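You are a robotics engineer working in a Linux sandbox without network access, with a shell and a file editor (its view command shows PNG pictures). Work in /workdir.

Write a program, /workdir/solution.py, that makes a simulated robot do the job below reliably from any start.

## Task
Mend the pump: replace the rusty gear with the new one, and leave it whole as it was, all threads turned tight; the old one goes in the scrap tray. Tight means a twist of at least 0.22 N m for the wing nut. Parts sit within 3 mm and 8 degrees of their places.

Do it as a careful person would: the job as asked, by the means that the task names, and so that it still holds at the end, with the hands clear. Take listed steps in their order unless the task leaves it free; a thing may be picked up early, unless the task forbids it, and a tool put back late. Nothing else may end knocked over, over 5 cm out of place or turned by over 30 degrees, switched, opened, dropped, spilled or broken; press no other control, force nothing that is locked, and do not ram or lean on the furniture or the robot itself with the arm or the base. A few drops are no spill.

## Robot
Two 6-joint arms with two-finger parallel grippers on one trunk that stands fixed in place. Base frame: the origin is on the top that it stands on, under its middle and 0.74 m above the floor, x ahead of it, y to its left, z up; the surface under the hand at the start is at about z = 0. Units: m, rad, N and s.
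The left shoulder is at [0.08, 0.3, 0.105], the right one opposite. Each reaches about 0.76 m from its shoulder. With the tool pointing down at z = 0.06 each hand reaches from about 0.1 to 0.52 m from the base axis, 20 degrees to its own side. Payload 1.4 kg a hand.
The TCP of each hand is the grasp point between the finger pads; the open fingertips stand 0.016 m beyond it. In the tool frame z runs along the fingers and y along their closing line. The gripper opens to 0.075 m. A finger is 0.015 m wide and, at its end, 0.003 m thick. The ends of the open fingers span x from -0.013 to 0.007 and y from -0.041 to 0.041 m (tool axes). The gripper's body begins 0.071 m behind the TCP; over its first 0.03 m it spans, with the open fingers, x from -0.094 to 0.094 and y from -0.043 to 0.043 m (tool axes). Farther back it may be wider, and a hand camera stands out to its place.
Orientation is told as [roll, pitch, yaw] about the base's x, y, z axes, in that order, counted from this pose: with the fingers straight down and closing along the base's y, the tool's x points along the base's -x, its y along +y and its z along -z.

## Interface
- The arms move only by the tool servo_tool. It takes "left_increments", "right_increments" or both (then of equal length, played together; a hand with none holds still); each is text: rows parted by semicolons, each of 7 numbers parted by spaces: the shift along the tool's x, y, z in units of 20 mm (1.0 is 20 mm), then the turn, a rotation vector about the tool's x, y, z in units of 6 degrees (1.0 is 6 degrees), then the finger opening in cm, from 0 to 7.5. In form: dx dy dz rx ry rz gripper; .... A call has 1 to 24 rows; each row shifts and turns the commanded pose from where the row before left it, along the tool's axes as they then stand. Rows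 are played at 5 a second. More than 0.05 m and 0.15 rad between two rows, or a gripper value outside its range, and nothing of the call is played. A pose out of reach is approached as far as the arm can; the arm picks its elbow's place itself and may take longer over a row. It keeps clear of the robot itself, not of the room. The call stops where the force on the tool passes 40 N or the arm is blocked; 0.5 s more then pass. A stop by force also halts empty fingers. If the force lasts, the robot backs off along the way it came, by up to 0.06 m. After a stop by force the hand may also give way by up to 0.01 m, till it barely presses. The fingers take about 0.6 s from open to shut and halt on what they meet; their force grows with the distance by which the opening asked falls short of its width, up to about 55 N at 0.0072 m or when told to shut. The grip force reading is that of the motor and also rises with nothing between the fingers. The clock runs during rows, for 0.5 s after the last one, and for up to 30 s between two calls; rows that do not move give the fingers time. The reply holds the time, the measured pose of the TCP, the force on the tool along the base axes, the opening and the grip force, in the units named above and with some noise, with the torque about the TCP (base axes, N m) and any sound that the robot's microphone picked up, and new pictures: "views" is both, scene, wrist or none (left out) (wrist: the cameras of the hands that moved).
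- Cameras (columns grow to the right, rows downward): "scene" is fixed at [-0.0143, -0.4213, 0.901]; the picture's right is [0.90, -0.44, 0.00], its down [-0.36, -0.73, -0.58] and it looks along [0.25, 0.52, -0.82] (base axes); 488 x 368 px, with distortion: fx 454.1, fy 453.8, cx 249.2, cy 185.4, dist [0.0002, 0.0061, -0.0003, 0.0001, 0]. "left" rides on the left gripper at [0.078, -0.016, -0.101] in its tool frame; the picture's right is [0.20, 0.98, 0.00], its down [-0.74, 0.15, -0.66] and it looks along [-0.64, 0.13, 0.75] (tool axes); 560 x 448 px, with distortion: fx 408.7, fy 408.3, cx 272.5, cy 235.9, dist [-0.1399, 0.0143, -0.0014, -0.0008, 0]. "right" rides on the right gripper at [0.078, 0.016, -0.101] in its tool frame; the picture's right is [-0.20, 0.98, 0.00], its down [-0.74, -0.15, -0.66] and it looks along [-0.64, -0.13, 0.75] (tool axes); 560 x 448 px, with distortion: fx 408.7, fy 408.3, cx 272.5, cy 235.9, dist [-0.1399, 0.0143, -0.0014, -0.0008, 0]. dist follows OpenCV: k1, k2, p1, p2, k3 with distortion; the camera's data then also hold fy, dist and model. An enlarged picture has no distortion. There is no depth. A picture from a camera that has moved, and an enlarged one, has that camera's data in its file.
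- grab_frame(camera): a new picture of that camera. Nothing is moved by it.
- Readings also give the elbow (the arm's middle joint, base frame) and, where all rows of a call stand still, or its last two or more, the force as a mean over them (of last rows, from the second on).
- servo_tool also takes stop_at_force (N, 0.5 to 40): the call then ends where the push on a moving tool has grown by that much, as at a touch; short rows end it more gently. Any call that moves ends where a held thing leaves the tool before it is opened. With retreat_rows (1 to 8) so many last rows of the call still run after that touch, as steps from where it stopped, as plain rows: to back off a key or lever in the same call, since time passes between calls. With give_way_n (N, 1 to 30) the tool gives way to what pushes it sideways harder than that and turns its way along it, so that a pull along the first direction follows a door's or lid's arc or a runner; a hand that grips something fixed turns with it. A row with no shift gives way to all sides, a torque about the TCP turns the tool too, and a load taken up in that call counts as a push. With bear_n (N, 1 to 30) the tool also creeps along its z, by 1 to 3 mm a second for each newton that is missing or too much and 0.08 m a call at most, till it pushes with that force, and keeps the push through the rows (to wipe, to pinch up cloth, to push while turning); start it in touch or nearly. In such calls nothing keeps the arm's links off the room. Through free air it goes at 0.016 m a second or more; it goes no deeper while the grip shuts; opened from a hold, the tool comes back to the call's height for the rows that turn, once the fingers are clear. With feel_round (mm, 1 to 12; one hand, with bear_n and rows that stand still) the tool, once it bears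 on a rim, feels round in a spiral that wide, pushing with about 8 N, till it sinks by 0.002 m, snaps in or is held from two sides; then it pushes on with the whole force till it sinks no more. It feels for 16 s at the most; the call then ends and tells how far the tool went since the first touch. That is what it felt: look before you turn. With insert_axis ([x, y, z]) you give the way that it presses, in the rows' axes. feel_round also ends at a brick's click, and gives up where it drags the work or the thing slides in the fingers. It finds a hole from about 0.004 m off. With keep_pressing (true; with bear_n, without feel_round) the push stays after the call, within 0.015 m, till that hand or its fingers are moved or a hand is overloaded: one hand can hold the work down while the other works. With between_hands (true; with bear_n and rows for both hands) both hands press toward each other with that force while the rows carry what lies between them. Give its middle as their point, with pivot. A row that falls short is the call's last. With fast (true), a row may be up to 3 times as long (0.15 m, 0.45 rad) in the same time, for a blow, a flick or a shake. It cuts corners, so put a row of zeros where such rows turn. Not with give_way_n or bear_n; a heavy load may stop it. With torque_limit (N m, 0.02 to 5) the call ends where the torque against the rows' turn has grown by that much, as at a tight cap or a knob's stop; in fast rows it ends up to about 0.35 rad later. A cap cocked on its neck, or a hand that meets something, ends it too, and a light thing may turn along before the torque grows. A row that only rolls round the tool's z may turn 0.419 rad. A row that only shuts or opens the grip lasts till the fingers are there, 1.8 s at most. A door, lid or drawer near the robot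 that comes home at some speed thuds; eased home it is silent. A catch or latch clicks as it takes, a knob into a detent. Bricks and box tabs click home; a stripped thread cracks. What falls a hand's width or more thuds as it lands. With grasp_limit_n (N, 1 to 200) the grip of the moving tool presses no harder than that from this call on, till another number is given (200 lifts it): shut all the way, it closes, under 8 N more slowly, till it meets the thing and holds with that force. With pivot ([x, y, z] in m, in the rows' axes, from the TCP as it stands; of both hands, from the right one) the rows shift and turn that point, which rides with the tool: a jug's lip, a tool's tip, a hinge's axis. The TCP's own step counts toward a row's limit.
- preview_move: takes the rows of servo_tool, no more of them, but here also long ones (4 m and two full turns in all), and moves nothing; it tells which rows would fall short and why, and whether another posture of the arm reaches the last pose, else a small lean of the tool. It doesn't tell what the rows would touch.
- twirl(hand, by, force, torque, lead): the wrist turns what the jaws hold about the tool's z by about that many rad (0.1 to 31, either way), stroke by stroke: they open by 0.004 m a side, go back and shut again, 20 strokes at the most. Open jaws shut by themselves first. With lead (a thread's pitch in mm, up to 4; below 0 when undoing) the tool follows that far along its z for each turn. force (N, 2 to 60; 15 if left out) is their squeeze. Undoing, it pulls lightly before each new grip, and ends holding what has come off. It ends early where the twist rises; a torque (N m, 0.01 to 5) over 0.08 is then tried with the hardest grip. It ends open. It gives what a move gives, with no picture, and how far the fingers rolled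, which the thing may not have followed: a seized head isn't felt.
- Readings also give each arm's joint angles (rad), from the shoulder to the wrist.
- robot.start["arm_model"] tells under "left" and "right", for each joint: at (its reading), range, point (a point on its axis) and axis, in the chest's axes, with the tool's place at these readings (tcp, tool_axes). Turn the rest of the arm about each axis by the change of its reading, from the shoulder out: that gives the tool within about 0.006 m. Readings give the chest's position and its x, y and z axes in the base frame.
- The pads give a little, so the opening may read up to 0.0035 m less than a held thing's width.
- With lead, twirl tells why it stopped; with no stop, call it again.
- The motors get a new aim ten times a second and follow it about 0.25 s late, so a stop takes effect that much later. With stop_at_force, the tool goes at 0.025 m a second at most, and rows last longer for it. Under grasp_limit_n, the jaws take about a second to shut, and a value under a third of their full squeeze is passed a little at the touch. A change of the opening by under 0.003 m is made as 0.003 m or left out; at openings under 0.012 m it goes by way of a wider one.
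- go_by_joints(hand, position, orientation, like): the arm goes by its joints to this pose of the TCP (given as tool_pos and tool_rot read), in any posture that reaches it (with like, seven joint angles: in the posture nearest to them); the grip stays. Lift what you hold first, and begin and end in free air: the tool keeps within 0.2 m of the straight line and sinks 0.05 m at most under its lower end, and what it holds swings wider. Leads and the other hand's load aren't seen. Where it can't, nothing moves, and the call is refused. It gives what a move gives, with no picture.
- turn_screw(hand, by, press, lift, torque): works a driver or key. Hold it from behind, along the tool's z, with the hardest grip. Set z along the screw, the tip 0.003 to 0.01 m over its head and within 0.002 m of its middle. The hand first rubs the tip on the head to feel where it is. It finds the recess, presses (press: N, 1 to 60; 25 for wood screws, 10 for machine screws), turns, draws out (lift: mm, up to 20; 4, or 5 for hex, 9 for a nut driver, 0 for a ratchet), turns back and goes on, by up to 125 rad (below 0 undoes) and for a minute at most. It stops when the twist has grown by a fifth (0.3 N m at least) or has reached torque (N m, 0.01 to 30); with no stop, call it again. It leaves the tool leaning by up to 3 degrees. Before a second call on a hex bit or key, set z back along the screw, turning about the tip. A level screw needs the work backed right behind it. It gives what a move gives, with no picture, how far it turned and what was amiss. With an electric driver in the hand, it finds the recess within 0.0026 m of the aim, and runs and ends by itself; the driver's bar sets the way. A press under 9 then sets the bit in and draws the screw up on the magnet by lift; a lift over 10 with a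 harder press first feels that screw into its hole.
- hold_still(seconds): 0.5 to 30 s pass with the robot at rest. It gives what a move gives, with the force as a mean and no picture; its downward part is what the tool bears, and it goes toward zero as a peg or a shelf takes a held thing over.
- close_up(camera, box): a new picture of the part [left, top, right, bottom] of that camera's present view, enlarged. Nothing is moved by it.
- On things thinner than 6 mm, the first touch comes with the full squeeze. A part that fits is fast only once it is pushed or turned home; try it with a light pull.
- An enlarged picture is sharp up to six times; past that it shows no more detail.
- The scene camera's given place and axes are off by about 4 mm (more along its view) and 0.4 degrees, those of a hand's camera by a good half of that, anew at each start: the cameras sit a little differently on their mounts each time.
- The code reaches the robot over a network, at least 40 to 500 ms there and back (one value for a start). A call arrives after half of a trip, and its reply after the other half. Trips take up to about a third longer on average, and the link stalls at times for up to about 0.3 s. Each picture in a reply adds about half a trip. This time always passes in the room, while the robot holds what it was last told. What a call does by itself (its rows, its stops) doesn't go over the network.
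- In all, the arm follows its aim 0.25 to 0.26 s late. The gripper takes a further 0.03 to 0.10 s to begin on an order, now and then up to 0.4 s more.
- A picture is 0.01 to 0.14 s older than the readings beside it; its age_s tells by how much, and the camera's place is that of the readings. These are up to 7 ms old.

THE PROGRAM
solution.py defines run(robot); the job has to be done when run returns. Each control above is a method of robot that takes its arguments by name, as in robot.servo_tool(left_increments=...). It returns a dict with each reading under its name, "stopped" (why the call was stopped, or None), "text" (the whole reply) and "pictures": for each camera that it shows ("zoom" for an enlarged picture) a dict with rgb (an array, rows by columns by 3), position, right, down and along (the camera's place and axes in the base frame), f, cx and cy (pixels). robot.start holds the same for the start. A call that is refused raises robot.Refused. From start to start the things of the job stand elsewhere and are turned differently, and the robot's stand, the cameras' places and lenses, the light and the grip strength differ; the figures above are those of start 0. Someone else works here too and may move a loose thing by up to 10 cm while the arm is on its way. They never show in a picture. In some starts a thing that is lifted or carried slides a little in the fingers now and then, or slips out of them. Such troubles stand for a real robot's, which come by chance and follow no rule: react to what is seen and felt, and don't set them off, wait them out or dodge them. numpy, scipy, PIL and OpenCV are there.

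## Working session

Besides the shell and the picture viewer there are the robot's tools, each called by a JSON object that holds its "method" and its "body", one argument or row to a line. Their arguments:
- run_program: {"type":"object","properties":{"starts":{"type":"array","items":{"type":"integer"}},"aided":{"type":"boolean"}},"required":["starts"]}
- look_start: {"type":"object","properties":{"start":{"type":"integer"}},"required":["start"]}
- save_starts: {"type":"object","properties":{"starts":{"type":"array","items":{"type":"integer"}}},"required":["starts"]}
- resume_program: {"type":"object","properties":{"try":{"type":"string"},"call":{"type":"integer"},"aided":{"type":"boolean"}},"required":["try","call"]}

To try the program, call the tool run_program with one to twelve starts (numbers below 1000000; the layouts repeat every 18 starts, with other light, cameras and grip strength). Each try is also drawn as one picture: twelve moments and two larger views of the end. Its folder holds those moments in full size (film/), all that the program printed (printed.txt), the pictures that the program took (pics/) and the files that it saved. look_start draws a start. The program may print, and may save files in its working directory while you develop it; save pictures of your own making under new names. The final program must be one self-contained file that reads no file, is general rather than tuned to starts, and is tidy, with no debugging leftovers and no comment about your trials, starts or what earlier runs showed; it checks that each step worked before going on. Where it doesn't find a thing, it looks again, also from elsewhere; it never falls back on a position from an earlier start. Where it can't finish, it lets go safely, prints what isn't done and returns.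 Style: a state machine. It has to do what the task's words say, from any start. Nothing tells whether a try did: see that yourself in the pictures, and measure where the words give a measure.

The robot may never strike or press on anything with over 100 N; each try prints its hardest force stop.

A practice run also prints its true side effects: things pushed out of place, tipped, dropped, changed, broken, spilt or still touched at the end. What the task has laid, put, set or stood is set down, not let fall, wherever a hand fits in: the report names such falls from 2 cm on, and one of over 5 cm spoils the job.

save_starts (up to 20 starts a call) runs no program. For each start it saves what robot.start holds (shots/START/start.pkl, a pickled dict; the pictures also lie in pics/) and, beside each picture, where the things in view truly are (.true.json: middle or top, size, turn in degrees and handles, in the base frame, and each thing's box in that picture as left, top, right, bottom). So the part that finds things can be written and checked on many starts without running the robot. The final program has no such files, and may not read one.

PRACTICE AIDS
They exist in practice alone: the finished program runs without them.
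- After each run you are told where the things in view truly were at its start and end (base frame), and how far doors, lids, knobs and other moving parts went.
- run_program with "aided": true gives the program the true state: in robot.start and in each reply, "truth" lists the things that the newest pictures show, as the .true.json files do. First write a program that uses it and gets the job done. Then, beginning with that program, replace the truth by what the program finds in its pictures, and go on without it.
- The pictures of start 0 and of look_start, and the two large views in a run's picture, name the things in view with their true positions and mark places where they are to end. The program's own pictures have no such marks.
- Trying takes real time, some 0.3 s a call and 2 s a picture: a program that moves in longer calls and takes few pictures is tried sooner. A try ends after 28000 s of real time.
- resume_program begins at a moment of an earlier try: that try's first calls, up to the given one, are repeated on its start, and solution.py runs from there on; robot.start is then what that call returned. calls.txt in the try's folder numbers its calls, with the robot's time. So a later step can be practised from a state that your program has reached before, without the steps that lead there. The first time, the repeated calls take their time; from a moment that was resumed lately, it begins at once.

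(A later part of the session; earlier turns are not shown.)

```bash
cd /workdir && ls && wc -l src/*.py && cat src/a_geom.py src/b_fit.py
```

```text
__pycache__
dev
pics
runs
shots
solution.py
src
src_bak1
start0
tmp
  108 src/a_geom.py
  263 src/b_fit.py
  138 src/c_models.py
   79 src/d_arm.py
  226 src/e_hand.py
  160 src/f_things.py
  250 src/g_bench.py
  500 src/h_job.py
 1724 total
"""Mend the pump: strip it, swap the rusty gear for the new one, build it up and tighten the wing nuts.

The arms' readings are several millimetres and degrees off, so every step is measured in the hand's
camera: solid models of the pump, the parts and the fingers are fitted to the edges in its pictures.
"""
import collections
import copy
import functools
import itertools

import cv2
import numpy as np
from scipy.spatial.transform import Rotation

MM = 0.001
DEG = np.pi / 180
UP = np.array([0.0, 0.0, 1.0])
FINGERS_DOWN = np.diag([-1.0, 1.0, -1.0])


# ---------------------------------------------------------------- geometry

def unit(v):
    v = np.asarray(v, float)
    return v / (np.linalg.norm(v, axis=-1, keepdims=True) + 1e-12)


def norm(v):
    return float(np.linalg.norm(v))


def wrap(angle, period=2 * np.pi):
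    return (angle + period / 2) % period - period / 2


def turn(vector):
    """Rotation matrix of a rotation vector."""
    return cv2.Rodrigues(np.asarray(vector, float))[0]


def turn_vector(R):
    return Rotation.from_matrix(R).as_rotvec()


def about_z(angle):
    return turn(UP * angle)


def swing(a, b):
    """The smallest rotation that takes direction a to direction b."""
    axis = np.cross(a, b)
    return turn(unit(axis) * np.arctan2(norm(axis), np.dot(a, b)))


def frame(position=(0, 0, 0), R=np.eye(3)):
    T = np.eye(4)
    T[:3, :3], T[:3, 3] = R, position
    return T


def flat(x, y, z=0.0, yaw=0.0):
    return frame((x, y, z), about_z(yaw))


def inv(T):
    return frame(-T[:3, :3].T @ T[:3, 3], T[:3, :3].T)


def apply(T, points):
    return np.asarray(points, float) @ T[:3, :3].T + T[:3, 3]


def shifted(T, shift):
    return frame(T[:3, 3] + shift, T[:3, :3])


def nudged(T, step, pivot):
    """T turned by step[3:] about the pivot and shifted by step[:3], all in the outer frame."""
    R = turn(step[3:])
    return frame(R @ (T[:3, 3] - pivot) + pivot + step[:3], R @ T[:3, :3])


def gap(A, B):
    """Shift and rotation vector that lead from pose A to pose B."""
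    return np.r_[B[:3, 3] - A[:3, 3], turn_vector(B[:3, :3] @ A[:3, :3].T)]


def blend(A, B, share):
    return nudged(A, gap(A, B) * share, A[:3, 3])


def yaw_of(T):
    return float(np.arctan2(T[1, 0], T[0, 0]))


def tilt_of(T):
    return float(np.arccos(np.clip(T[2, 2], -1, 1)))


def lies(T):
    return tilt_of(T) > 30 * DEG


def heading(tool):
    """Which way a hand faces: the turn of its closing line about the vertical."""
    return float(np.arctan2(-tool[0, 1], tool[1, 1]))


# ---------------------------------------------------------------- pictures and model fitting

class View:
    """One picture with its camera. pose is the camera's place as believed; hidden marks the robot's pixels."""

    def __init__(self, picture):
        self.rgb = np.ascontiguousarray(picture['rgb'])
        self.height, self.width = self.rgb.shape[:2]
        self.f = np.array([picture['f'], picture.get('fy', picture['f'])], float)
        self.centre = np.array([picture['cx'], picture['cy']], float) - 0.5
        self.dist = np.array(picture.get('dist', np.zeros(5)), float)
        u, _, v = np.linalg.svd(np.array([picture[k] for k in ('right', 'down', 'along')], float).T)
        self.pose = frame(picture['position'], u @ v)
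        self.hidden = np.zeros((self.height, self.width), bool)
        self.smoothed = {}

    def pixels(self, points):
        """Pixels of points that are given in the camera's own frame."""
        depth = np.maximum(points[..., 2], 1e-3)
        x, y = np.clip(points[..., 0] / depth, -1.3, 1.3), np.clip(points[..., 1] / depth, -1.3, 1.3)
        k1, k2, p1, p2, k3 = self.dist
        r = x * x + y * y
        bent = np.stack([x * k + 2 * p1 * x * y + p2 * (r + 2 * x * x),
                         y * k + p1 * (r + 2 * y * y) + 2 * p2 * x * y], -1)
        return bent * self.f + self.centre

    def project(self, points):
        return self.pixels(apply(inv(self.pose), points))

    def on_level(self, pixels, z):
        """Where the rays through these pixels meet the level plane at height z."""
        K = np.array([[self.f[0], 0, self.centre[0]], [0, self.f[1], self.centre[1]], [0, 0, 1]])
        xy = cv2.undistortPoints(np.asarray(pixels, float).reshape(-1, 1, 2), K, self.dist)[:, 0]
        rays = np.c_[xy, np.ones(len(xy))] @ self.pose[:3, :3].T
        return self.pose[:3, 3] + rays * ((z - self.pose[2, 3]) / np.minimum(rays[:, 2], -1e-3))[:, None]

    def shows(self, pixels, margin=2):
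        u, v = np.moveaxis(np.round(pixels).astype(int), -1, 0)
        inside = (u >= margin) & (v >= margin) & (u < self.width - margin) & (v < self.height - margin)
        return inside & ~self.hidden[np.clip(v, 0, self.height - 1), np.clip(u, 0, self.width - 1)]

    def sample(self, pixels, blur):
        if blur not in self.smoothed:
            self.smoothed[blur] = cv2.GaussianBlur(tone(self.rgb), (0, 0), blur)
        rows = np.asarray(pixels, np.float32).reshape(-1, pixels.shape[-2], 2)
        values = cv2.remap(self.smoothed[blur], rows, None, cv2.INTER_LINEAR, borderMode=cv2.BORDER_REPLICATE)
        return values.reshape(pixels.shape[:-1] + (3,))


def tone(rgb):
    """Brightness and two colour differences, on a log scale so that lighting and colour casts only add."""
    mix = np.array([[0.33, 0.9, 0.4], [0.34, -0.9, 0.4], [0.33, 0.0, -0.8]], np.float32)
    return np.log(np.asarray(rgb, np.float32) + 25) @ mix


class Prism:
    """A convex outline drawn out from z0 to z1 (or tapered to an upper one), with its end and side colours."""

    def __init__(self, outline, z0, z1, top, side=None, upper=None, place=np.eye(4), weight=1.0, spacing=1.6 * MM):
        self.low, self.high = (apply(place, np.c_[corners, np.full(len(corners), z)])
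                               for corners, z in ((outline, z0), (outline if upper is None else upper, z1)))
        sides, axis = np.roll(self.low, -1, 0) - self.low, place[:3, 2]
        self.normals = np.vstack([unit(np.cross(sides, self.high - self.low)), axis, -axis])
        self.offsets = (self.normals * np.vstack([self.low, self.high[0], self.low[0]])).sum(1)
        self.middle = (self.low.mean(0) + self.high.mean(0)) / 2
        self.radius = np.linalg.norm(np.vstack([self.low, self.high]) - self.middle, axis=1).max()
        self.tones = tone([top, top if side is None else side])
        self.weight, self.spacing = weight, spacing
        ends = np.r_[0, np.cumsum(np.linalg.norm(sides, axis=1))]
        count = max(int(ends[-1] / spacing), 8)
        steps = np.interp((np.arange(count) + 0.5) * ends[-1] / count, ends, np.arange(len(ends)))
        self.rim_side, share = steps.astype(int), (steps % 1)[:, None]
        self.rims = [ring[self.rim_side] * (1 - share) + np.roll(ring, -1, 0)[self.rim_side] * share
                     for ring in (self.high, self.low)]
        self.rim_ways = unit(sides)[self.rim_side]

    def moved(self, T):
        other = copy.copy(self)
        other.low, other.high, other.middle = apply(T, self.low), apply(T, self.high), apply(T, self.middle)
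        other.rims, other.rim_ways = [apply(T, rim) for rim in self.rims], self.rim_ways @ T[:3, :3].T
        other.normals = self.normals @ T[:3, :3].T
        other.offsets = self.offsets + other.normals @ T[:3, 3]
        return other

    def clearance(self, points):
        """About how far each point lies outside; below 0 within."""
        return (points @ self.normals.T - self.offsets).max(-1)

    def edges(self, eye):
        """Points and directions of the edges that can show from the eye."""
        facing = self.normals @ eye > self.offsets
        points, ways = [], []
        for rim, end_faces in zip(self.rims, facing[-2:]):
            keep = facing[self.rim_side] | end_faces
            points.append(rim[keep])
            ways.append(self.rim_ways[keep])
        for i in np.flatnonzero(facing[:-2] != np.roll(facing[:-2], 1)):
            way = self.high[i] - self.low[i]
            count = int(norm(way) / self.spacing)
            points.append(self.low[i] + np.outer((np.arange(count) + 0.5) / max(count, 1), way))
            ways.append(np.tile(unit(way), (count, 1)))
        return np.vstack(points), np.vstack(ways)

    def hit(self, eye, rays):
        """Distance along each unit ray to the prism (inf where it misses) and whether a side is hit."""
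        distance, on_side = np.full(len(rays), np.inf), np.zeros(len(rays), int)
        to_middle = self.middle - eye
        near = np.flatnonzero((rays @ to_middle) ** 2 > to_middle @ to_middle - self.radius ** 2)
        if len(near):
            slope = rays[near] @ self.normals.T
            t = (self.offsets - self.normals @ eye) / np.where(np.abs(slope) < 1e-12, 1e-12, slope)
            entries = np.where(slope < 0, t, -np.inf)
            enter, leave = entries.max(1), np.where(slope >= 0, t, np.inf).min(1)
            distance[near] = np.where((enter < leave) & (enter > 0), enter, np.inf)
            on_side[near] = entries.argmax(1) < len(self.normals) - 2
        return distance, on_side


def cast(view, bodies, rays):
    """For rays in the camera's frame: the distance, tone, and the number of the face that each one meets."""
    distance, face = np.full(len(rays), np.inf), np.full(len(rays), -2)
    tones = np.tile(tone(TABLE), (len(rays), 1))
    number = 0
    for model, pose in bodies:
        camera = inv(pose) @ view.pose
        local = rays @ camera[:3, :3].T
        for prism in model:
            t, on_side = prism.hit(camera[:3, 3], local)
            nearer = t < distance
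            distance[nearer], face[nearer] = t[nearer], 2 * number + on_side[nearer]
            tones[nearer] = prism.tones[on_side[nearer]]
            number += 1
    return distance, tones, face


class Outline:
    """The visible edges of a model in a view, each with the change of tone that is expected across it."""

    def __init__(self, view, model, pose, others=(), most=700, clip=True):
        self.view = view
        to_camera = inv(view.pose) @ pose
        eye = inv(to_camera)[:3, 3]
        found = [prism.edges(eye) for prism in model]
        owner = np.concatenate([np.full(len(p), i) for i, (p, _) in enumerate(found)])
        points, ways = (np.vstack(x) for x in zip(*found))
        weight = np.array([prism.weight for prism in model])[owner]
        seen = apply(to_camera, points)
        keep = np.flatnonzero((weight > 0) & (seen[:, 2] > 0.02) & (view.shows(view.pixels(seen)) | (not clip)))
        if len(keep) > 2 * most:
            keep = keep[np.linspace(0, len(keep) - 1, 2 * most).astype(int)]
        owner, points, ways, weight, seen = owner[keep], points[keep], ways[keep], weight[keep], seen[keep]
        rays = unit(seen)
        across = unit(np.cross(rays, ways @ to_camera[:3, :3].T)) * 1.2 / view.f[0]
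        sides = unit(np.vstack([rays - across, rays + across]))
        distance, tones, face = (np.stack(np.split(x, 2)) for x in cast(view, [(model, pose), *others], sides))
        depth = np.linalg.norm(seen, axis=1)
        slack = 1.5 * MM + 4 * depth / view.f[0]
        keep = ((face[0] != face[1]) & (distance.min(0) > depth - slack)
                & ((face // 2 == owner) & (distance < depth + 3 * slack)).any(0))
        change = tones[1] - tones[0]
        strength = np.linalg.norm(change, axis=1)
        keep = np.flatnonzero(keep & (strength > 0.1))
        if len(keep) > most:
            keep = keep[np.linspace(0, len(keep) - 1, most).astype(int)]
        self.points, self.change, self.owner = points[keep], unit(change[keep]), owner[keep]
        self.weight = weight[keep] * np.clip(strength[keep] / 0.5, 0.4, 1)
        self.normals = unit(view.pixels(rays[keep] + across[keep]) - view.pixels(rays[keep]))

    def __len__(self):
        return len(self.points)

    def at(self, pose):
        return self.view.project(apply(pose, self.points))

    def response(self, pixels, blur):
        """How well the picture shows the expected edge at pixels (edges x tries x 2): -1 to 1."""
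        step = self.normals[:, None] * max(blur, 1.0) * 1.2
        seen = self.view.sample(pixels + step, blur) - self.view.sample(pixels - step, blur)
        like = (seen * self.change[:, None]).sum(-1)
        return like / (np.linalg.norm(seen, axis=-1) + 0.2) * self.view.shows(pixels), like

    def scores(self, poses, blur):
        """Mean edge response for each of these poses, all near the one that the outline was made for."""
        if not len(self):
            return np.zeros(len(poses))
        moves = inv(self.view.pose) @ np.asarray(poses)
        seen = np.einsum('kij,nj->nki', moves[:, :3, :3], self.points) + moves[:, :3, 3]
        return self.weight @ self.response(self.view.pixels(seen), blur)[0] / self.weight.sum()

    def matches(self, pose, reach):
        """For each edge the offset along its normal to the best edge in the picture, and a weight."""
        offsets = np.linspace(-reach, reach, 2 * min(int(2 * reach), 14) + 1)
        pixels = self.at(pose)[:, None] + offsets[None, :, None] * self.normals[:, None]
        quality, like = self.response(pixels, 0.8 if reach < 8 else 1.6)
        merit = np.maximum(quality, 0) * np.sqrt(np.maximum(like, 0))
        best = (merit * np.exp(-0.5 * (offsets / reach) ** 2)).argmax(1)
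        rows, inner = np.arange(len(best)), np.clip(best, 1, len(offsets) - 2)
        a, b, c = like[rows, inner - 1], like[rows, inner], like[rows, inner + 1]
        fine = np.clip((a - c) / np.minimum(2 * (a - 2 * b + c), -1e-6), -1, 1)
        weight = np.clip(quality[rows, best] * 2 - 0.2, 0, 1) * (best == inner) * self.weight
        return offsets[inner] + fine * (offsets[1] - offsets[0]), weight


class Fit:
    """A fitted pose with its mean edge response, its number of edge points and its covariance.

    holds: whether it bears out a thing that was expected there.
    """

    def __init__(self, pose, score, edges, information):
        self.pose, self.score, self.edges, self.doubt = pose, score, edges, np.linalg.inv(information)
        self.holds = score > 0.25 and edges >= 30


def spread(shift, angle, axes=np.eye(3)):
    """A covariance of shift and turn from their standard errors (mm and degrees) along these axes."""
    scaled = np.kron(np.eye(2), axes) * np.r_[np.ones(3) * shift * MM, np.ones(3) * angle * DEG]
    return scaled @ scaled.T


def refine(view, model, pose, doubt, pivot=(0, 0, 0), others=(), reaches=(10, 6, 4, 2.5), prior=None):
    """Pull a model onto the picture's edges. doubt: the prior's covariance of shift and turn (base axes)."""
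    prior = pose if prior is None else prior
    stiffness = np.linalg.inv(doubt)
    information, outline = stiffness, None
    for reach in reaches:
        outline = Outline(view, model, pose, others)
        if len(outline) < 8:
            return Fit(pose, 0.0, len(outline), stiffness)
        offsets, trust = outline.matches(pose, reach)
        targets = outline.at(pose) + offsets[:, None] * outline.normals
        for _ in range(4):
            centre, here = apply(pose, pivot), outline.at(pose)
            miss = ((targets - here) * outline.normals).sum(1)
            slopes = np.stack([((outline.at(nudged(pose, step, centre)) - here) * outline.normals).sum(1)
                               for step in np.eye(6) * 1e-5], 1) / 1e-5
            weight = trust / (1 + (miss / (0.3 * reach)) ** 2) ** 2 / max(0.35 * reach, 2.0) ** 2
            information = slopes.T @ (slopes * weight[:, None]) + stiffness
            back = np.r_[apply(prior, pivot) - centre, gap(pose, prior)[3:]]
            pose = nudged(pose, np.linalg.solve(information, slopes.T @ (weight * miss) + stiffness @ back), centre)
    return Fit(pose, float(outline.scores([pose], 0.8)[0]), len(outline), information)


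def slide(view, model, pose, span, others=(), pivot=(0, 0, 0), axes=None):
    """The best place for a model within span of its pose, sought across the line of sight or along two axes."""
    centre = apply(pose, pivot)
    sight = centre - view.pose[:3, 3]
    if axes is None:
        first = unit(np.cross(view.pose[:3, 1], sight))
        axes = np.array([first, unit(np.cross(sight, first))])
    pixel = norm(sight) / view.f[0]
    step = max(span / 9, 1.5 * pixel)
    ticks = np.arange(-int(span / step), int(span / step) + 1) * step
    shifts = np.stack(np.meshgrid(ticks, ticks), -1).reshape(-1, 2) @ axes
    poses = np.tile(pose, (len(shifts), 1, 1))
    poses[:, :3, 3] += shifts
    blur = float(np.clip(np.round(0.7 * step / pixel), 1, 5))
    scores = Outline(view, model, pose, others, most=260, clip=False).scores(poses, blur)
    best = int(np.argmax(scores))
    return poses[best], float(scores[best])
```

```bash
cd /workdir && cat src/c_models.py src/d_arm.py
```

```text
# ---------------------------------------------------------------- the things, in millimetres

TABLE, RED, BRASS, DULL_BRASS = (111, 140, 121), (150, 45, 25), (185, 145, 45), (125, 95, 30)
ALLOY, DULL_ALLOY, BLACK, IRON = (180, 180, 188), (105, 115, 112), (25, 25, 32), (62, 62, 66)
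STEEL, BRIGHT, YELLOW, ORANGE = (195, 197, 203), (230, 230, 235), (205, 170, 30), (230, 170, 75)
PAPER = (225, 220, 205)
RUST, GREY, MIRRORED, HOLE = (120, 65, 20), (162, 160, 167), (72, 97, 82), (35, 40, 38)


def disc(x, y, radius, sides=24):
    angles = np.arange(sides) * 2 * np.pi / sides
    return (np.c_[np.cos(angles), np.sin(angles)] * radius * 1.004 + (x, y)) * MM


def slab(length, width, radius):
    angles = np.linspace(0, np.pi / 2, 6)
    return np.vstack([np.c_[np.cos(angles + k * np.pi / 2), np.sin(angles + k * np.pi / 2)] * radius
                      + np.multiply(signs, (length / 2 - radius, width / 2 - radius))
                      for k, signs in enumerate([(1, 1), (-1, 1), (-1, -1), (1, -1)])]) * MM


def solid(outline, z0, z1, *colours, **options):
    return Prism(outline, z0 * MM, z1 * MM, *colours, **options)


def box(x0, x1, y0, y1):
    (x0, x1), (y0, y1) = sorted((x0, x1)), sorted((y0, y1))
    return np.array([(x1, y1), (x0, y1), (x0, y0), (x1, y0)]) * MM


# A finger's cross-sections from its tip back (tool z, x from and to, inner and outer face): as much of it as the
# hand's camera sees, and all of it.
FINGER = [(14.6, -5.1, 6.3, 0.1, 2.8), (-9.5, -25.8, 6.3, 0.4, 7.1), (-56.7, -59, 6.8, 3.7, 25.4), (-72, -60, 10, 3.7, 25.4)]
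WHOLE_FINGER = [(14.6, -5.5, 6.5, 0.1, 2.8), (-9.5, -30, 7, 0.4, 7.5), (-51, -95, 8, 3, 26), (-72, -95, 10, 3, 26)]


def finger_model(opening, sections=FINGER):
    model = []
    for side in (-1, 1):
        rings = [(z, box(x0, x1, side * (opening / MM / 2 + y0), side * (opening / MM / 2 + y1)))
                 for z, x0, x1, y0, y1 in sections]
        for (z1, upper), (z0, lower), weight, spacing in zip(rings, rings[1:], (1, 1, 0), (0.5, 1.5, 9)):
            model.append(solid(lower, z0, z1, (40, 42, 42), upper=upper, weight=weight, spacing=spacing * MM))
    return model


def hide(view, model, pose, margin):
    """Mark the pixels that a model covers, and a margin round them, as hidden."""
    mask = np.zeros(view.hidden.shape, np.uint8)
    for prism in model:
        corners = apply(inv(view.pose) @ pose, np.vstack([prism.low, prism.high]))
        if corners[:, 2].min() > 0.01:
            cv2.fillConvexPoly(mask, cv2.convexHull(np.round(view.pixels(corners)).astype(np.int32)), 1)
    view.hidden |= cv2.dilate(mask, cv2.getStructuringElement(cv2.MORPH_ELLIPSE, (2 * margin + 1,) * 2)) > 0


STUDS, DRIVE, IDLER = (-62, 62), -15, 15
STUD_TOP, PITCH, TOOTH = 103 * MM, 1.25 * MM, 36 * DEG
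CASE = slab(150, 55.8, 10.5)


def mark(x, radius, z, colour=HOLE):
    """A hole, drawn as a dark spot on the face that it is in."""
    return solid(disc(x, 0, radius, 20), z, z + 0.1, colour, spacing=1.1 * MM)


def body_model():
    """What stays of the pump when it is stripped; x runs along it, from the drive gear to the idler."""
    model = [solid(slab(198.7, 88.3, 3), 0, 9.2, IRON, BLACK), solid(CASE, 9.2, 55, RED, weight=0.7),
             solid(disc(DRIVE, 0, 5.9, 16), 55, 99, (35, 36, 50), BLACK, weight=0.6)]
    model += [mark(x, 18.7, 55, (50, 12, 10)) for x in (DRIVE, IDLER)]
    for side, x in zip((-1, 1), STUDS):
        port = frame((0, 0, 25.5 * MM), turn((-side * np.pi / 2, 0, 0)))
        model += [solid(disc(0, 0, 9.9, 6), 28, 35, BRASS, place=port, weight=0.4),
                  solid(disc(0, 0, 7.9, 12), 35, 45.4, YELLOW, place=port),
                  solid(disc(x, 0, 4, 12), 55, 101.8, (120, 110, 110), weight=0),
                  solid(disc(x, 0, 2.95, 12), 101.8, STUD_TOP / MM, BRIGHT, spacing=0.8 * MM)]
        model += [solid(disc(88.1 * side, y, 4.8, 12), 9.2, 15, STEEL) for y in (-32, 32)]
    return model


def gear_model(*colours):
    fine = dict(spacing=1.2 * MM)
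    tooth = np.array([(10.5, -2), (14, -2.35), (17.6, -0.8), (17.6, 0.8), (14, 2.35), (10.5, 2)]) * MM
    return [solid(disc(0, 0, 11.2, 20), 20, 37.8, *colours, **fine), solid(disc(0, 0, 5.9, 16), 0, 63.3, *colours, **fine),
            solid(disc(0, 0, 5.9, 16), 63.3, 65, *colours, upper=disc(0, 0, 4.7, 16), **fine),
            *(solid(tooth, 20, 37.8, *colours, place=flat(0, 0, 0, k * TOOTH), **fine) for k in range(10))]


def plate_model():
    return [solid(CASE, 0, 8, ORANGE, DULL_BRASS), *(mark(x, 5.1, 8) for x in STUDS), *(mark(x, 6.6, 8) for x in (DRIVE, IDLER))]


def cover_model():
    return [solid(CASE, 0, 22, ALLOY, DULL_ALLOY), solid(disc(IDLER, 0, 11.5), 22, 27, ALLOY, weight=0),
            solid(disc(DRIVE, 0, 11.9), 22, 26.4, BLACK, weight=1.5), *(mark(x, 4.5, 22) for x in STUDS)]


def washer_model():
    return [solid(disc(0, 0, 10.85), 0, 8, (40, 42, 56), (20, 22, 28), spacing=0.8 * MM)]


def nut_model():
    wing = np.array([(7.3, 0.5), (18.9, 14), (17.8, 20.2), (11.8, 19.9), (6, 8.4)]) * MM
    return [solid(disc(0, 0, 8, 16), 0, 9.6, BRASS, DULL_BRASS, spacing=MM), mark(0, 4.4, 9.6, (50, 40, 15)),
            *(solid(wing, -1.9, 1.9, (150, 118, 35), place=frame(R=about_z(yaw) @ turn((np.pi / 2, 0, 0))), spacing=MM)
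              for yaw in (0, np.pi))]


def tray_model():
    walls = [box(side * 71, side * 75, -54, 54) for side in (-1, 1)] + [box(-74, 74, side * 51, side * 55) for side in (-1, 1)]
    return [solid(box(-72, 72, -52, 52), 0, 4, YELLOW, weight=0), *(solid(wall, 0, 35, YELLOW, spacing=2.5 * MM) for wall in walls)]


def leaflet_model():
    board = solid(box(-210, 210, -96, -92), 0, 265, PAPER, upper=box(-210, 210, 40, 44), spacing=6 * MM)
    return [board, solid(box(-210, 210, -92, 96), 0, 3, (150, 150, 145), weight=0)]


def shell(model, spacing):
    """Points all over a model, about that far apart or as far as those of its own edges."""
    points = []
    for prism in model:
        step = max(spacing, prism.spacing)
        high, low = (np.vstack([rim[::round(step / prism.spacing)], corners[::-(-len(corners) // 8)]])
                     for rim, corners in zip(prism.rims, (prism.high, prism.low)))
        points += [np.linspace(low, high, int(norm(high[0] - low[0]) / step / 1.5) + 2),
                   np.linspace(high, high.mean(0), 4)[1:, ::2], np.linspace(low, low.mean(0), 4)[1:, ::2]]
    return np.vstack([group.reshape(-1, 3) for group in points])


@functools.lru_cache(maxsize=None)
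def hand_shell(opening):
    """Points on what of a hand may touch something: fingers, body, camera and wrist."""
    fingers = finger_model(opening, WHOLE_FINGER)
    blocks = [solid(box(-96, 10, -45, 45), -110, -70, BLACK), solid(box(58, 97, -36, 36), -125, -82, BLACK)]
    return np.vstack([shell(fingers[::3], 4 * MM), shell(fingers[1::3] + fingers[2::3], 6 * MM), shell(blocks, 10 * MM),
                      shell([solid(box(-100, 40, -50, 50), -220, -110, BLACK)], 20 * MM)])


# ---------------------------------------------------------------- the arms

class Chain:
    """Kinematics of one arm (a swivel, three parallel hinges, a side hinge and a roll) from its description."""

    def __init__(self, start, hand):
        model, chest = start['arm_model'][hand], np.array(start['chest position'])
        self.joints = [i for i, axis in enumerate(model['axis']) if norm(axis) > 0.5]
        self.rest, self.limits = np.array(model['at'])[self.joints], np.array(model['range'])[self.joints]
        self.points, self.axes = np.array(model['point'])[self.joints] + chest, unit(model['axis'])[self.joints]
        u, _, v = np.linalg.svd(np.array(model['tool_axes']).T)
        self.tool = frame(model['tcp'] + chest, u @ v)
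        askew = np.arcsin(self.axes[5] @ self.axes[3]) * np.sign(np.cross(self.axes[5], self.axes[4]) @ self.axes[3])
        square = nudged(np.eye(4), np.r_[0, 0, 0, self.axes[4] * askew], self.points[4])
        self.axes[5], self.points[5] = square[:3, :3] @ self.axes[5], apply(square, self.points[5])
        self.tool, self.rest[4] = square @ self.tool, self.rest[4] + askew
        self.base = self.points[0] * (1, 1, 0)
        self.wrist = self.points[5] + self.axes[5] * ((self.points[4] - self.points[5]) @ self.axes[5])
        side = self.axes[4] * np.sign(self.axes[4, 0])
        self.wrist_axes = np.array([side, self.axes[1], np.cross(side, self.axes[1])]).T

    def forward(self, q):
        """The tool's pose, its Jacobian and the joints' places."""
        R, t, axes, points = np.eye(3), np.zeros(3), [], []
        for axis, point, angle in zip(self.axes, self.points, q - self.rest):
            axes.append(R @ axis)
            points.append(R @ point + t)
            step = turn(axis * angle)
            t, R = t + R @ (point - step @ point), R @ step
        pose, axes, points = frame(t, R) @ self.tool, np.array(axes), np.array(points)
        return pose, np.vstack([np.cross(axes, pose[:3, 3] - points).T, axes.T]), points

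    def bearing(self, point):
        return float(np.arctan2(point[1] - self.base[1], point[0] - self.base[0]))

    def in_plane(self, point):
        return complex(norm((point - self.base)[:2]), point[2])

    def solve(self, pose):
        """Joint angles for a pose, elbow up and whatever the limits; None if it is too far away."""
        move = pose @ inv(self.tool)
        wrist = apply(move, self.wrist)
        swivel = self.bearing(wrist) - self.bearing(self.wrist)
        R = self.wrist_axes.T @ about_z(-swivel) @ move[:3, :3] @ self.wrist_axes
        pitch, side, roll = np.arctan2(R[0, 2], R[2, 2]), np.arcsin(np.clip(-R[1, 2], -1, 1)), np.arctan2(R[1, 0], R[1, 1])
        shoulder, elbow, hinge = (self.in_plane(point) for point in self.points[1:4])
        upper, fore = elbow - shoulder, hinge - elbow
        span = self.in_plane(wrist) - (self.in_plane(self.wrist) - hinge) * np.exp(-1j * pitch) - shoulder
        cosine = (abs(upper) ** 2 + abs(span) ** 2 - abs(fore) ** 2) / (2 * abs(upper) * abs(span))
        if abs(cosine) > 0.995:
            return None
        lifted = abs(upper) * np.exp(1j * (np.angle(span) + np.arccos(cosine)))
        first, second = np.angle(upper / lifted), np.angle(fore / (span - lifted))
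        signs = np.sign([self.axes[0, 2], 1, 1, 1, self.axes[4, 0], self.axes[5, 2]])
        return self.rest + signs * (swivel, first, second - first, pitch - second, side, roll)

    def slack(self, q):
        """How far the tightest joint is from its end, in rad; below 0 if out of reach."""
        return -1.0 if q is None else float(np.minimum(q - self.limits[:, 0], self.limits[:, 1] - q).min())

    def room(self, pose):
        return self.slack(self.solve(pose))


def tool_pose(position, yaw, lean=0.0):
    """Fingers down and turned by yaw; lean tips them away from the hand's camera."""
    return frame(position, about_z(yaw) @ turn((0, -lean, 0)) @ FINGERS_DOWN)


def measure_mount(picture, tool, opening):
    """Where a hand's camera truly sits in the tool frame, from the fingers' outline in its picture."""
    view, fingers = View(picture), finger_model(opening)
    view.pose = inv(tool) @ view.pose
    view.hidden[int(0.83 * view.height):] = True
    start, _ = slide(view, fingers, np.eye(4), 9 * MM)
    fit = refine(view, fingers, start, spread(3, 0.2), reaches=(14, 8, 4, 2.5, 2.5), prior=np.eye(4))
    return inv(fit.pose) @ view.pose, fit.score
```

```bash
cd /workdir && cat src/e_hand.py src/f_things.py
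```

```text
WIDE, PADS, ROOM = 75 * MM, (0, 0, 11 * MM), 0.05


class Hand:
    """An arm with its gripper and camera. It takes and gives true poses, and learns what its readings are off by.

    errors holds six joint offsets, a shift of the base, a shift of the tool, and what is left at this posture.
    """
    LOCAL = spread(0.9, 0.3)

    def __init__(self, robot, side):
        self.robot, self.side = robot, side
        self.chain = Chain(robot.start, side)
        self.errors, self.read = np.zeros(18), None
        self.note(robot.start)
        self.aim, self.trim, self.sag, self.opening = self.read, np.zeros(6), 0.0, min(self.width, WIDE)
        self.mount, self.mount_score = measure_mount(robot.start['pictures'][side], self.read, self.width)
        roots = np.diag(np.r_[np.multiply((1, 0.9, 0.7, 2.2, 1.7, 3), DEG), np.multiply((8, 8, 3, 1.3, 1, 1), MM), np.zeros(6)])
        roots[6:9, :6] = -self.slopes()[:3, :6] @ roots[:6, :6]
        self.doubt = roots @ roots.T
        self.doubt[12:, 12:] = self.LOCAL
        self.errors[8:10] = -2 * MM, -1.9 * MM

    def note(self, reply):
        def value(name):
            return np.array(reply[self.side + '_' + name])
        before = self.read
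        self.read = frame(value('tool_pos'), Rotation.from_euler('xyz', value('tool_rot')).as_matrix() @ FINGERS_DOWN)
        self.angles = self.chain.solve(self.read)
        if self.angles is None:
            self.angles = value('joint angles')[self.chain.joints]
        self.width, self.force, self.torque = float(value('width')), value('force'), value('ft_torque')
        self.stopped, self.picture = reply.get('stopped'), reply.get('pictures', {}).get(self.side)
        self.touched = "on the row's line" in (self.stopped or '')
        if before is not None:
            way = gap(before, self.read)
            kept = 0.9 * np.exp(-norm(way[:3]) / 0.15 - norm(way[3:]) / 1.5)
            self.errors[12:] *= kept
            self.doubt[12:] *= kept
            self.doubt[:, 12:] *= kept
            self.doubt[12:, 12:] += (1 - kept ** 2) * self.LOCAL

    def pose_at(self, angles):
        T = self.chain.forward(angles + self.errors[:6])[0]
        T = shifted(T, self.errors[6:9] + T[:3, :3] @ self.errors[9:12])
        return nudged(T, self.errors[12:], T[:3, 3])

    @property
    def pose(self):
        return self.pose_at(self.angles)

    @property
    def aimed(self):
        """The joint angles that the arm was last sent to."""
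        angles = self.chain.solve(nudged(self.aim, -self.trim, self.aim[:3, 3]))
        return self.angles if angles is None else angles

    @property
    def goal(self):
        return self.pose_at(self.aimed)

    def angles_for(self, pose):
        T = nudged(pose, -self.errors[12:], pose[:3, 3])
        angles = self.chain.solve(shifted(T, -self.errors[6:9] - T[:3, :3] @ self.errors[9:12]))
        return None if angles is None else angles - self.errors[:6]

    def room(self, *poses):
        """How far the joints stay from their ends at all these poses; below 0 if one is out of reach."""
        return min(self.chain.slack(self.angles_for(pose)) for pose in poses)

    def within_reach(self, pose, lean=28, inward=0.3, room=ROOM):
        """This pose or else one that leans outward, and then is drawn in, as little as will do; None if none does."""
        outward = unit((pose[:3, 3] - self.chain.base) * (1, 1, 0))
        changes = [(angle, inward and max(angle - 20, 0) * 5 * MM) for angle in range(lean)]
        for angle, drawn in changes + [(lean, drawn) for drawn in np.arange(0.04, inward, 0.012)]:
            other = nudged(pose, np.r_[-outward * drawn, np.cross(outward, UP) * angle * DEG], apply(pose, PADS))
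            if self.room(other) >= room:
                return other
        return None

    def withdrawn(self, angles, height, reach=np.inf):
        """This posture with the tool raised to at least that height and drawn in to at most that reach."""
        pose = self.pose_at(angles)
        out = (pose[:3, 3] - self.chain.base) * (1, 1, 0)
        shift = UP * max(height - pose[2, 3], 0) - unit(out) * max(norm(out) - reach, 0)
        other = self.within_reach(shifted(pose, shift)) if norm(shift) > 4 * MM else None
        return angles if other is None else self.angles_for(other)

    def posture(self, bearing, reach, height, roll, lean):
        """Joint angles from the tool's place round the arm's foot; the angles, in degrees, count outward."""
        bearing, roll = np.multiply((bearing, roll), np.sign(self.chain.base[1]) * DEG)
        R = about_z(bearing) @ turn((0, -lean * DEG, 0)) @ about_z(roll) @ FINGERS_DOWN
        return self.chain.solve(frame(self.chain.base + about_z(bearing) @ (reach, 0, height), R))

    def slopes(self):
        """How the true pose changes with the errors."""
        T, jacobian, _ = self.chain.forward(self.angles + self.errors[:6])
        return np.hstack([jacobian, np.eye(6)[:, :3], np.vstack([T[:3, :3], np.zeros((3, 3))]), np.eye(6)])

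    def snapshot(self):
        """The camera's present picture with the readings that go with it."""
        if self.picture is None:
            self.picture = self.robot.grab_frame(camera=self.side)['pictures'][self.side]
        return self.picture, self.angles, self.width

    def view(self, snapshot=None):
        picture, angles, width = snapshot or self.snapshot()
        view, pose = View(picture), self.pose_at(angles)
        view.pose = pose @ self.mount
        view.hidden[int(0.83 * view.height):] = True
        hide(view, finger_model(width), pose, 4)
        return view

    def sight(self, model, pose, others=()):
        """Correct the errors by a look at something whose pose is known; tells whether it was seen."""
        view, slopes, here = self.view(), self.slopes(), self.pose
        doubt = slopes @ self.doubt @ slopes.T
        middle = np.mean([prism.middle for prism in model], 0)
        span = 3 * np.sqrt(np.trace(doubt[:3, :3]) + np.trace(doubt[3:, 3:]) * norm(apply(pose, middle) - here[:3, 3]) ** 2)
        start, _ = slide(view, model, pose, span + 3 * MM, others, middle)
        fit = refine(view, model, start, doubt, apply(inv(pose), here[:3, 3]), others, (12, 8, 5, 3, 2.5), pose)
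        if fit.score < 0.38 or fit.edges < 60:
            return False
        gain = self.doubt @ slopes.T @ np.linalg.inv(doubt)
        self.errors += gain @ gap(here, pose @ inv(fit.pose) @ here)
        self.doubt += gain @ (fit.doubt - doubt) @ gain.T
        return True

    def play(self, steps, look=False, **options):
        """Play steps of (joint angles, opening); None keeps either as it is. Tells why it stopped, if it did."""
        for first in range(0, len(steps), 24):
            aims, rows = [self.aim], []
            for angles, opening in steps[first:first + 24]:
                aim = aims[-1] if angles is None else self.chain.forward(angles)[0]
                aims.append(aim if angles is None else nudged(aim, self.trim, aim[:3, 3]))
                self.opening = self.opening if opening is None else float(np.clip(opening, 0, WIDE))
                move = inv(aims[-2]) @ aims[-1]
                rows.append(np.r_[move[:3, 3] / 0.02, turn_vector(move[:3, :3]) / (6 * DEG), self.opening * 100])
            options[self.side + '_increments'] = ';'.join(' '.join('%.5f' % value for value in row) for row in rows)
            if look and first + 24 >= len(steps):
                options['views'] = 'wrist'
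            reply = self.robot.servo_tool(**options)
            self.note(reply)
            self.aim = aims[-1]
            if self.touched:
                way = unit(aims[-1][:3, 3] - aims[0][:3, 3])
                self.aim = min(aims, key=lambda aim: norm(gap(aim, self.read) * (1, 1, 1, 0.1, 0.1, 0.1)))
                self.aim = shifted(self.aim, way * (way @ (self.read - self.aim)[:3, 3]))
            elif self.stopped or 'feel_round' in options or 'out of reach' in reply['text']:
                self.aim = self.read
            if self.stopped:
                break
        return self.stopped

    def steps(self, poses, opening=None):
        """Steps through these poses, each brought within the joints' ranges."""
        steps = []
        for pose in poses:
            eased = self.within_reach(pose, 10, 0, ROOM / 2)
            angles = self.angles_for(pose if eased is None else eased)
            if angles is not None:
                steps.append((np.clip(angles, self.chain.limits[:, 0] + 0.02, self.chain.limits[:, 1] - 0.02), opening))
        return steps

    def line(self, start, end, stride=25 * MM, angle=0.1):
        way = gap(start, end)
        count = int(np.ceil(max(norm(way[:3]) / stride, norm(way[3:]) / angle, 1)))
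        return [blend(start, end, (i + 1) / count) for i in range(count)]

    def sweep(self, start, end):
        """Joint angles for rows that go evenly from one posture to another."""
        count = 1
        while True:
            way = np.linspace(start, end, count + 1)
            poses = [self.chain.forward(angles)[0] for angles in way]
            moves = np.array([gap(a, b) for a, b in zip(poses, poses[1:])])
            excess = max(np.linalg.norm(moves[:, :3], axis=1).max() / 0.032, np.linalg.norm(moves[:, 3:], axis=1).max() / 0.12)
            if excess <= 1:
                return list(way[1:])
            count = int(count * excess) + 1

    def move(self, pose, opening=None, stride=25 * MM, **options):
        return self.play(self.steps(self.line(self.goal, pose, stride), opening), **options)

    def settle(self, pose, within=0.8 * MM, tries=3):
        """In free air: go to a pose close by, and aim off for what the soft joints leave undone."""
        for _ in range(tries):
            miss = gap(self.pose, pose)
            if norm(miss[:3]) < within and norm(miss[3:]) < within / 0.08:
                break
            goal = self.goal
            self.trim = self.trim + gap(self.pose, goal)
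            self.play(self.steps(self.line(goal, pose)))

    def press(self, pose, force):
        """Go straight toward a pose till something is in the way; tells how far short of it the tool stays.

        The joints' friction feels like a touch too, so a touch counts only if a harder push gains nothing.
        """
        way, short = unit((pose - self.pose)[:3, 3]), np.inf
        for push in force + np.array([0, 4, 4, 5, 6, 7]):
            self.move(pose, stride=2.5 * MM, stop_at_force=float(push))
            before, short = short, way @ (pose - self.pose)[:3, 3]
            if not self.touched or before - short < 1.2 * MM:
                break
        return short

    def relax(self):
        """Stop pushing up or down."""
        return self.move(shifted(self.goal, UP * (self.pose - self.goal)[2, 3]))

    def bear(self, sag):
        """Allow for a load that pulls the arm down by so much, and bends it in a way not yet seen."""
        self.doubt[12:, 12:] += self.LOCAL * abs(sag - self.sag) / (5 * MM)
        self.trim, self.sag = self.trim + np.r_[UP * (sag - self.sag), 0, 0, 0], sag

    def regain(self):
        """In free air: if the arm stands far from its aim, take where it stands for the aim."""
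        miss = gap(self.read, self.aim)
        if norm(miss[:3]) > 12 * MM or norm(miss[3:]) > 2 * DEG:
            self.aim, self.trim = self.read, np.zeros(6)

    def grip(self, opening, rows=2, **options):
        return self.play([(None, opening)] * rows, **options)


# ---------------------------------------------------------------- finding things

CELL = 2.5 * MM
GRID = np.stack(np.meshgrid(np.arange(-0.2, 0.75, CELL), np.arange(-0.7, 0.7, CELL), [0.0], indexing='ij'), -1)[:, :, 0]


def cells(points):
    index = np.round((np.asarray(points)[..., :2] - GRID[0, 0, :2]) / CELL).astype(int)
    return np.clip(index[..., 0], 0, GRID.shape[0] - 1), np.clip(index[..., 1], 0, GRID.shape[1] - 1)


def grown(grid, margin):
    size = 2 * max(round(margin / CELL), 1) + 1
    return cv2.dilate(grid.astype(np.float32), cv2.getStructuringElement(cv2.MORPH_ELLIPSE, (size, size)))


def depth_in(mask):
    """How far each cell lies within a mask."""
    return cv2.distanceTransform(mask.astype(np.uint8), cv2.DIST_L2, 5) * CELL


def is_table(tones):
    green, warm = np.moveaxis(tones[..., 1:] - tone(TABLE)[1:], -1, 0)
    return (green < 0.075) & (green > -0.2) & (np.abs(warm) < 0.13) & (green - warm < 0.085) & (tones[..., 0] > 3.9)


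def unfold(view, z, others):
    """The picture laid out on the level at height z, without its colour cast, and which cells it shows there."""
    view = copy.copy(view)
    view.hidden = view.hidden.copy()
    for model, pose in others:
        hide(view, model, pose, 2)
    points = apply(inv(view.pose), GRID + UP * z)
    pixels = view.pixels(points)
    seen = view.shows(pixels) & (points[..., 2] > 0.6 * np.linalg.norm(points, axis=-1))
    tones = view.sample(pixels, 0.8)
    sample = view.smoothed[0.8][::4, ::4].reshape(-1, 3)
    table = sample[(np.abs(sample[:, 1] - sample[:, 2] + 0.2) < 0.11) & (np.abs(sample[:, 2]) < 0.2) & (sample[:, 0] > 4.4)]
    return tones - (np.median(table, 0) - tone(TABLE) if len(table) > 200 else 0), seen


class Thing:
    """Something to be found in pictures. Its pose is None while it is not known where it is.

    looks: its colour from above, the size and height of that patch in mm, and the turn after which it looks alike.
    rests: the ways in which it can lie, each with such a turn and the model for it.
    """

    def __init__(self, name, model, looks, other_rests=()):
        colour, size, level, self.period = looks
        self.name, self.colour, self.size, self.level = name, tone(colour), size * MM, level * MM
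        self.rests = [(np.eye(4), self.period, model), *other_rests]
        self.shell = shell(model, 5 * MM)
        self.middle = (self.shell.min(0) + self.shell.max(0)) / 2
        self.pose = self.last_pose = None

    def rest_at(self, pose):
        return min(self.rests, key=lambda rest: abs(rest[0][2, 2] - pose[2, 2]))

    def model_at(self, pose):
        return self.rest_at(pose)[2]

    def resting(self, pose, floor=0.0):
        """The pose like this one in which it rests on a level floor."""
        rest = self.rest_at(pose)[0]
        yaw = np.arctan2(pose[1, 2], pose[0, 2]) if abs(rest[2, 2]) < 0.5 else yaw_of(pose @ inv(rest))
        level = flat(0, 0, floor, yaw) @ rest
        return shifted(level, (apply(pose, self.middle) - apply(level, self.middle)) * (1, 1, 0))

    def shown_by(self, fit):
        return fit.score > 0.34 and fit.edges >= 25 + min(self.size / MM * 0.85, 102)

    def spot(self, view, pose, others, span, turns=(0.0,), doubt=spread((6, 6, 1.5), (0.8, 0.8, 8))):
        """Fit it within span of this pose, and turned about the vertical by about one of the turns."""
        model, centre = self.model_at(pose), apply(pose, self.middle)
        tries = [slide(view, model, nudged(pose, np.r_[0, 0, 0, UP * angle], centre), span, others, self.middle, np.eye(3)[:2])
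                 for angle in turns]
        fits = [refine(view, model, start, doubt, self.middle, others, (8, 5, 3, 2.5))
                for start, _ in sorted(tries, key=lambda found: -found[1])[:2]]
        return max(fits, key=lambda fit: fit.score + fit.holds + self.shown_by(fit))

    def leads(self, views, others, likely, most):
        """Views and places where its colour shows in a patch of its size, the most telling first."""
        leads, tolerance = [], np.abs(self.colour) * (0, 0.3, 0.3) + (0.7, 0.2, 0.2)
        for view in views:
            tones, seen = unfold(view, self.level, others)
            like = np.exp(-(((tones - self.colour) / tolerance) ** 2).sum(-1)) * seen * ~is_table(tones)
            like = cv2.resize(like.astype(np.float32), None, fx=0.5, fy=0.5, interpolation=cv2.INTER_AREA)
            near, wide = (cv2.GaussianBlur(like, (0, 0), share * self.size / CELL) for share in (0.15, 0.4))
            patches = cv2.resize(near - 2 * wide, seen.shape[::-1]) * likely
            for _ in range(most):
                peak = np.unravel_index(np.argmax(patches), patches.shape)
                leads.append((patches[peak], view, GRID[peak]))
                patches[np.linalg.norm(GRID - GRID[peak], axis=-1) < 0.8 * self.size] = 0
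        return [(view, place) for strength, view, place in sorted(leads, key=lambda lead: -lead[0])[:most] if strength > 0.01]

    def seek(self, views, others, likely=1.0, most=8, **options):
        """Its pose on the table as these views show it, or None."""
        fits = []
        for view, place in self.leads(views, others, likely, most):
            for rest, period, _ in self.rests:
                pose = shifted(rest, (place - apply(rest, self.middle)) * (1, 1, 0))
                turns = np.arange(0, max(period, DEG) - 1e-6, 12 * DEG)
                fits.append(self.spot(view, pose, others, 0.3 * self.size + 8 * MM, turns, **options))
            fits = sorted(filter(self.shown_by, fits), key=lambda fit: -fit.score)
            if fits and fits[0].score > 0.48:
                break
        return fits[0].pose if fits else None


class Hold:
    """A way to grip a part, in mm: its thickness between the pads, the opening to get at it, the height on the
    part at which the pads touch, and how far the fingertips go beyond that."""

    def __init__(self, thickness, opening, height, depth=3.6):
        self.thickness, self.opening, self.height = thickness * MM, opening * MM, height * MM
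        self.touch = np.array([0, 0, FINGER[0][0] - depth]) * MM
        self.shut = self.thickness - 7 * MM

    def grip(self, spin, lean):
        """The tool's pose in the part's frame."""
        height = self.height + 6 * MM * abs(np.sin(lean)) * (abs(lean) < 30 * DEG)
        return tool_pose((0, 0, height), spin, lean) @ frame(-self.touch)

    def squared(self, grip):
        """A grip as it is once the pads have centred the part and lie flat on it."""
        touch, closing = apply(grip, self.touch), unit(grip[:3, 1] * (1, 1, 0))
        return nudged(grip, np.r_[-closing * (touch @ closing), turn_vector(swing(grip[:3, 1], closing))], touch)


class Part(Thing):
    """A part of the pump. Its place is 'pump', 'table', 'tray' or 'hand'.

    seat, in mm: x and z of its foot on the pump, the height at which it first meets the pump, and that at which it
    is clear of it. holds: the first is for the upright part, the others for the lying one. sag: how far its weight
    pulls the arm down, in mm.
    """

    def __init__(self, name, model, looks, seat, holds, other_rests=(), sag=0):
        super().__init__(name, model, looks, other_rests)
        x, z, self.entry, self.clear = np.multiply(seat, MM)
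        self.seat, self.holds, self.sag = flat(x, 0, z), holds, sag * MM
        self.round = self.period < 1
        self.spins = self.period > 0 and np.ptp(self.shell[:, 0]) < 50 * MM
        self.place = 'pump'

    def grips(self, pose):
        """Holds and grips that come from above and close along a level line, each with its kind."""
        if lies(pose):
            holds, spins = self.holds[1:], np.arctan2(pose[2, 1], pose[2, 0]) / DEG + np.array([0, 180])
            leans = [sign * lean for lean in (50, 55, 60, 70, 80, 90) for sign in (-1, 1)]
        else:
            holds, spins = self.holds[:1], range(0, 360, 15 if self.round else 180)
            leans = (0, 3, 6, 9, 12, 16, 20, 25, -5, -10)
        for hold, spin, lean in itertools.product(holds, spins, leans):
            grip = hold.grip(spin * DEG, lean * DEG)
            if (pose @ grip)[2, 2] < -0.5:
                yield (hold, lean, self.round or spin), hold, grip
```

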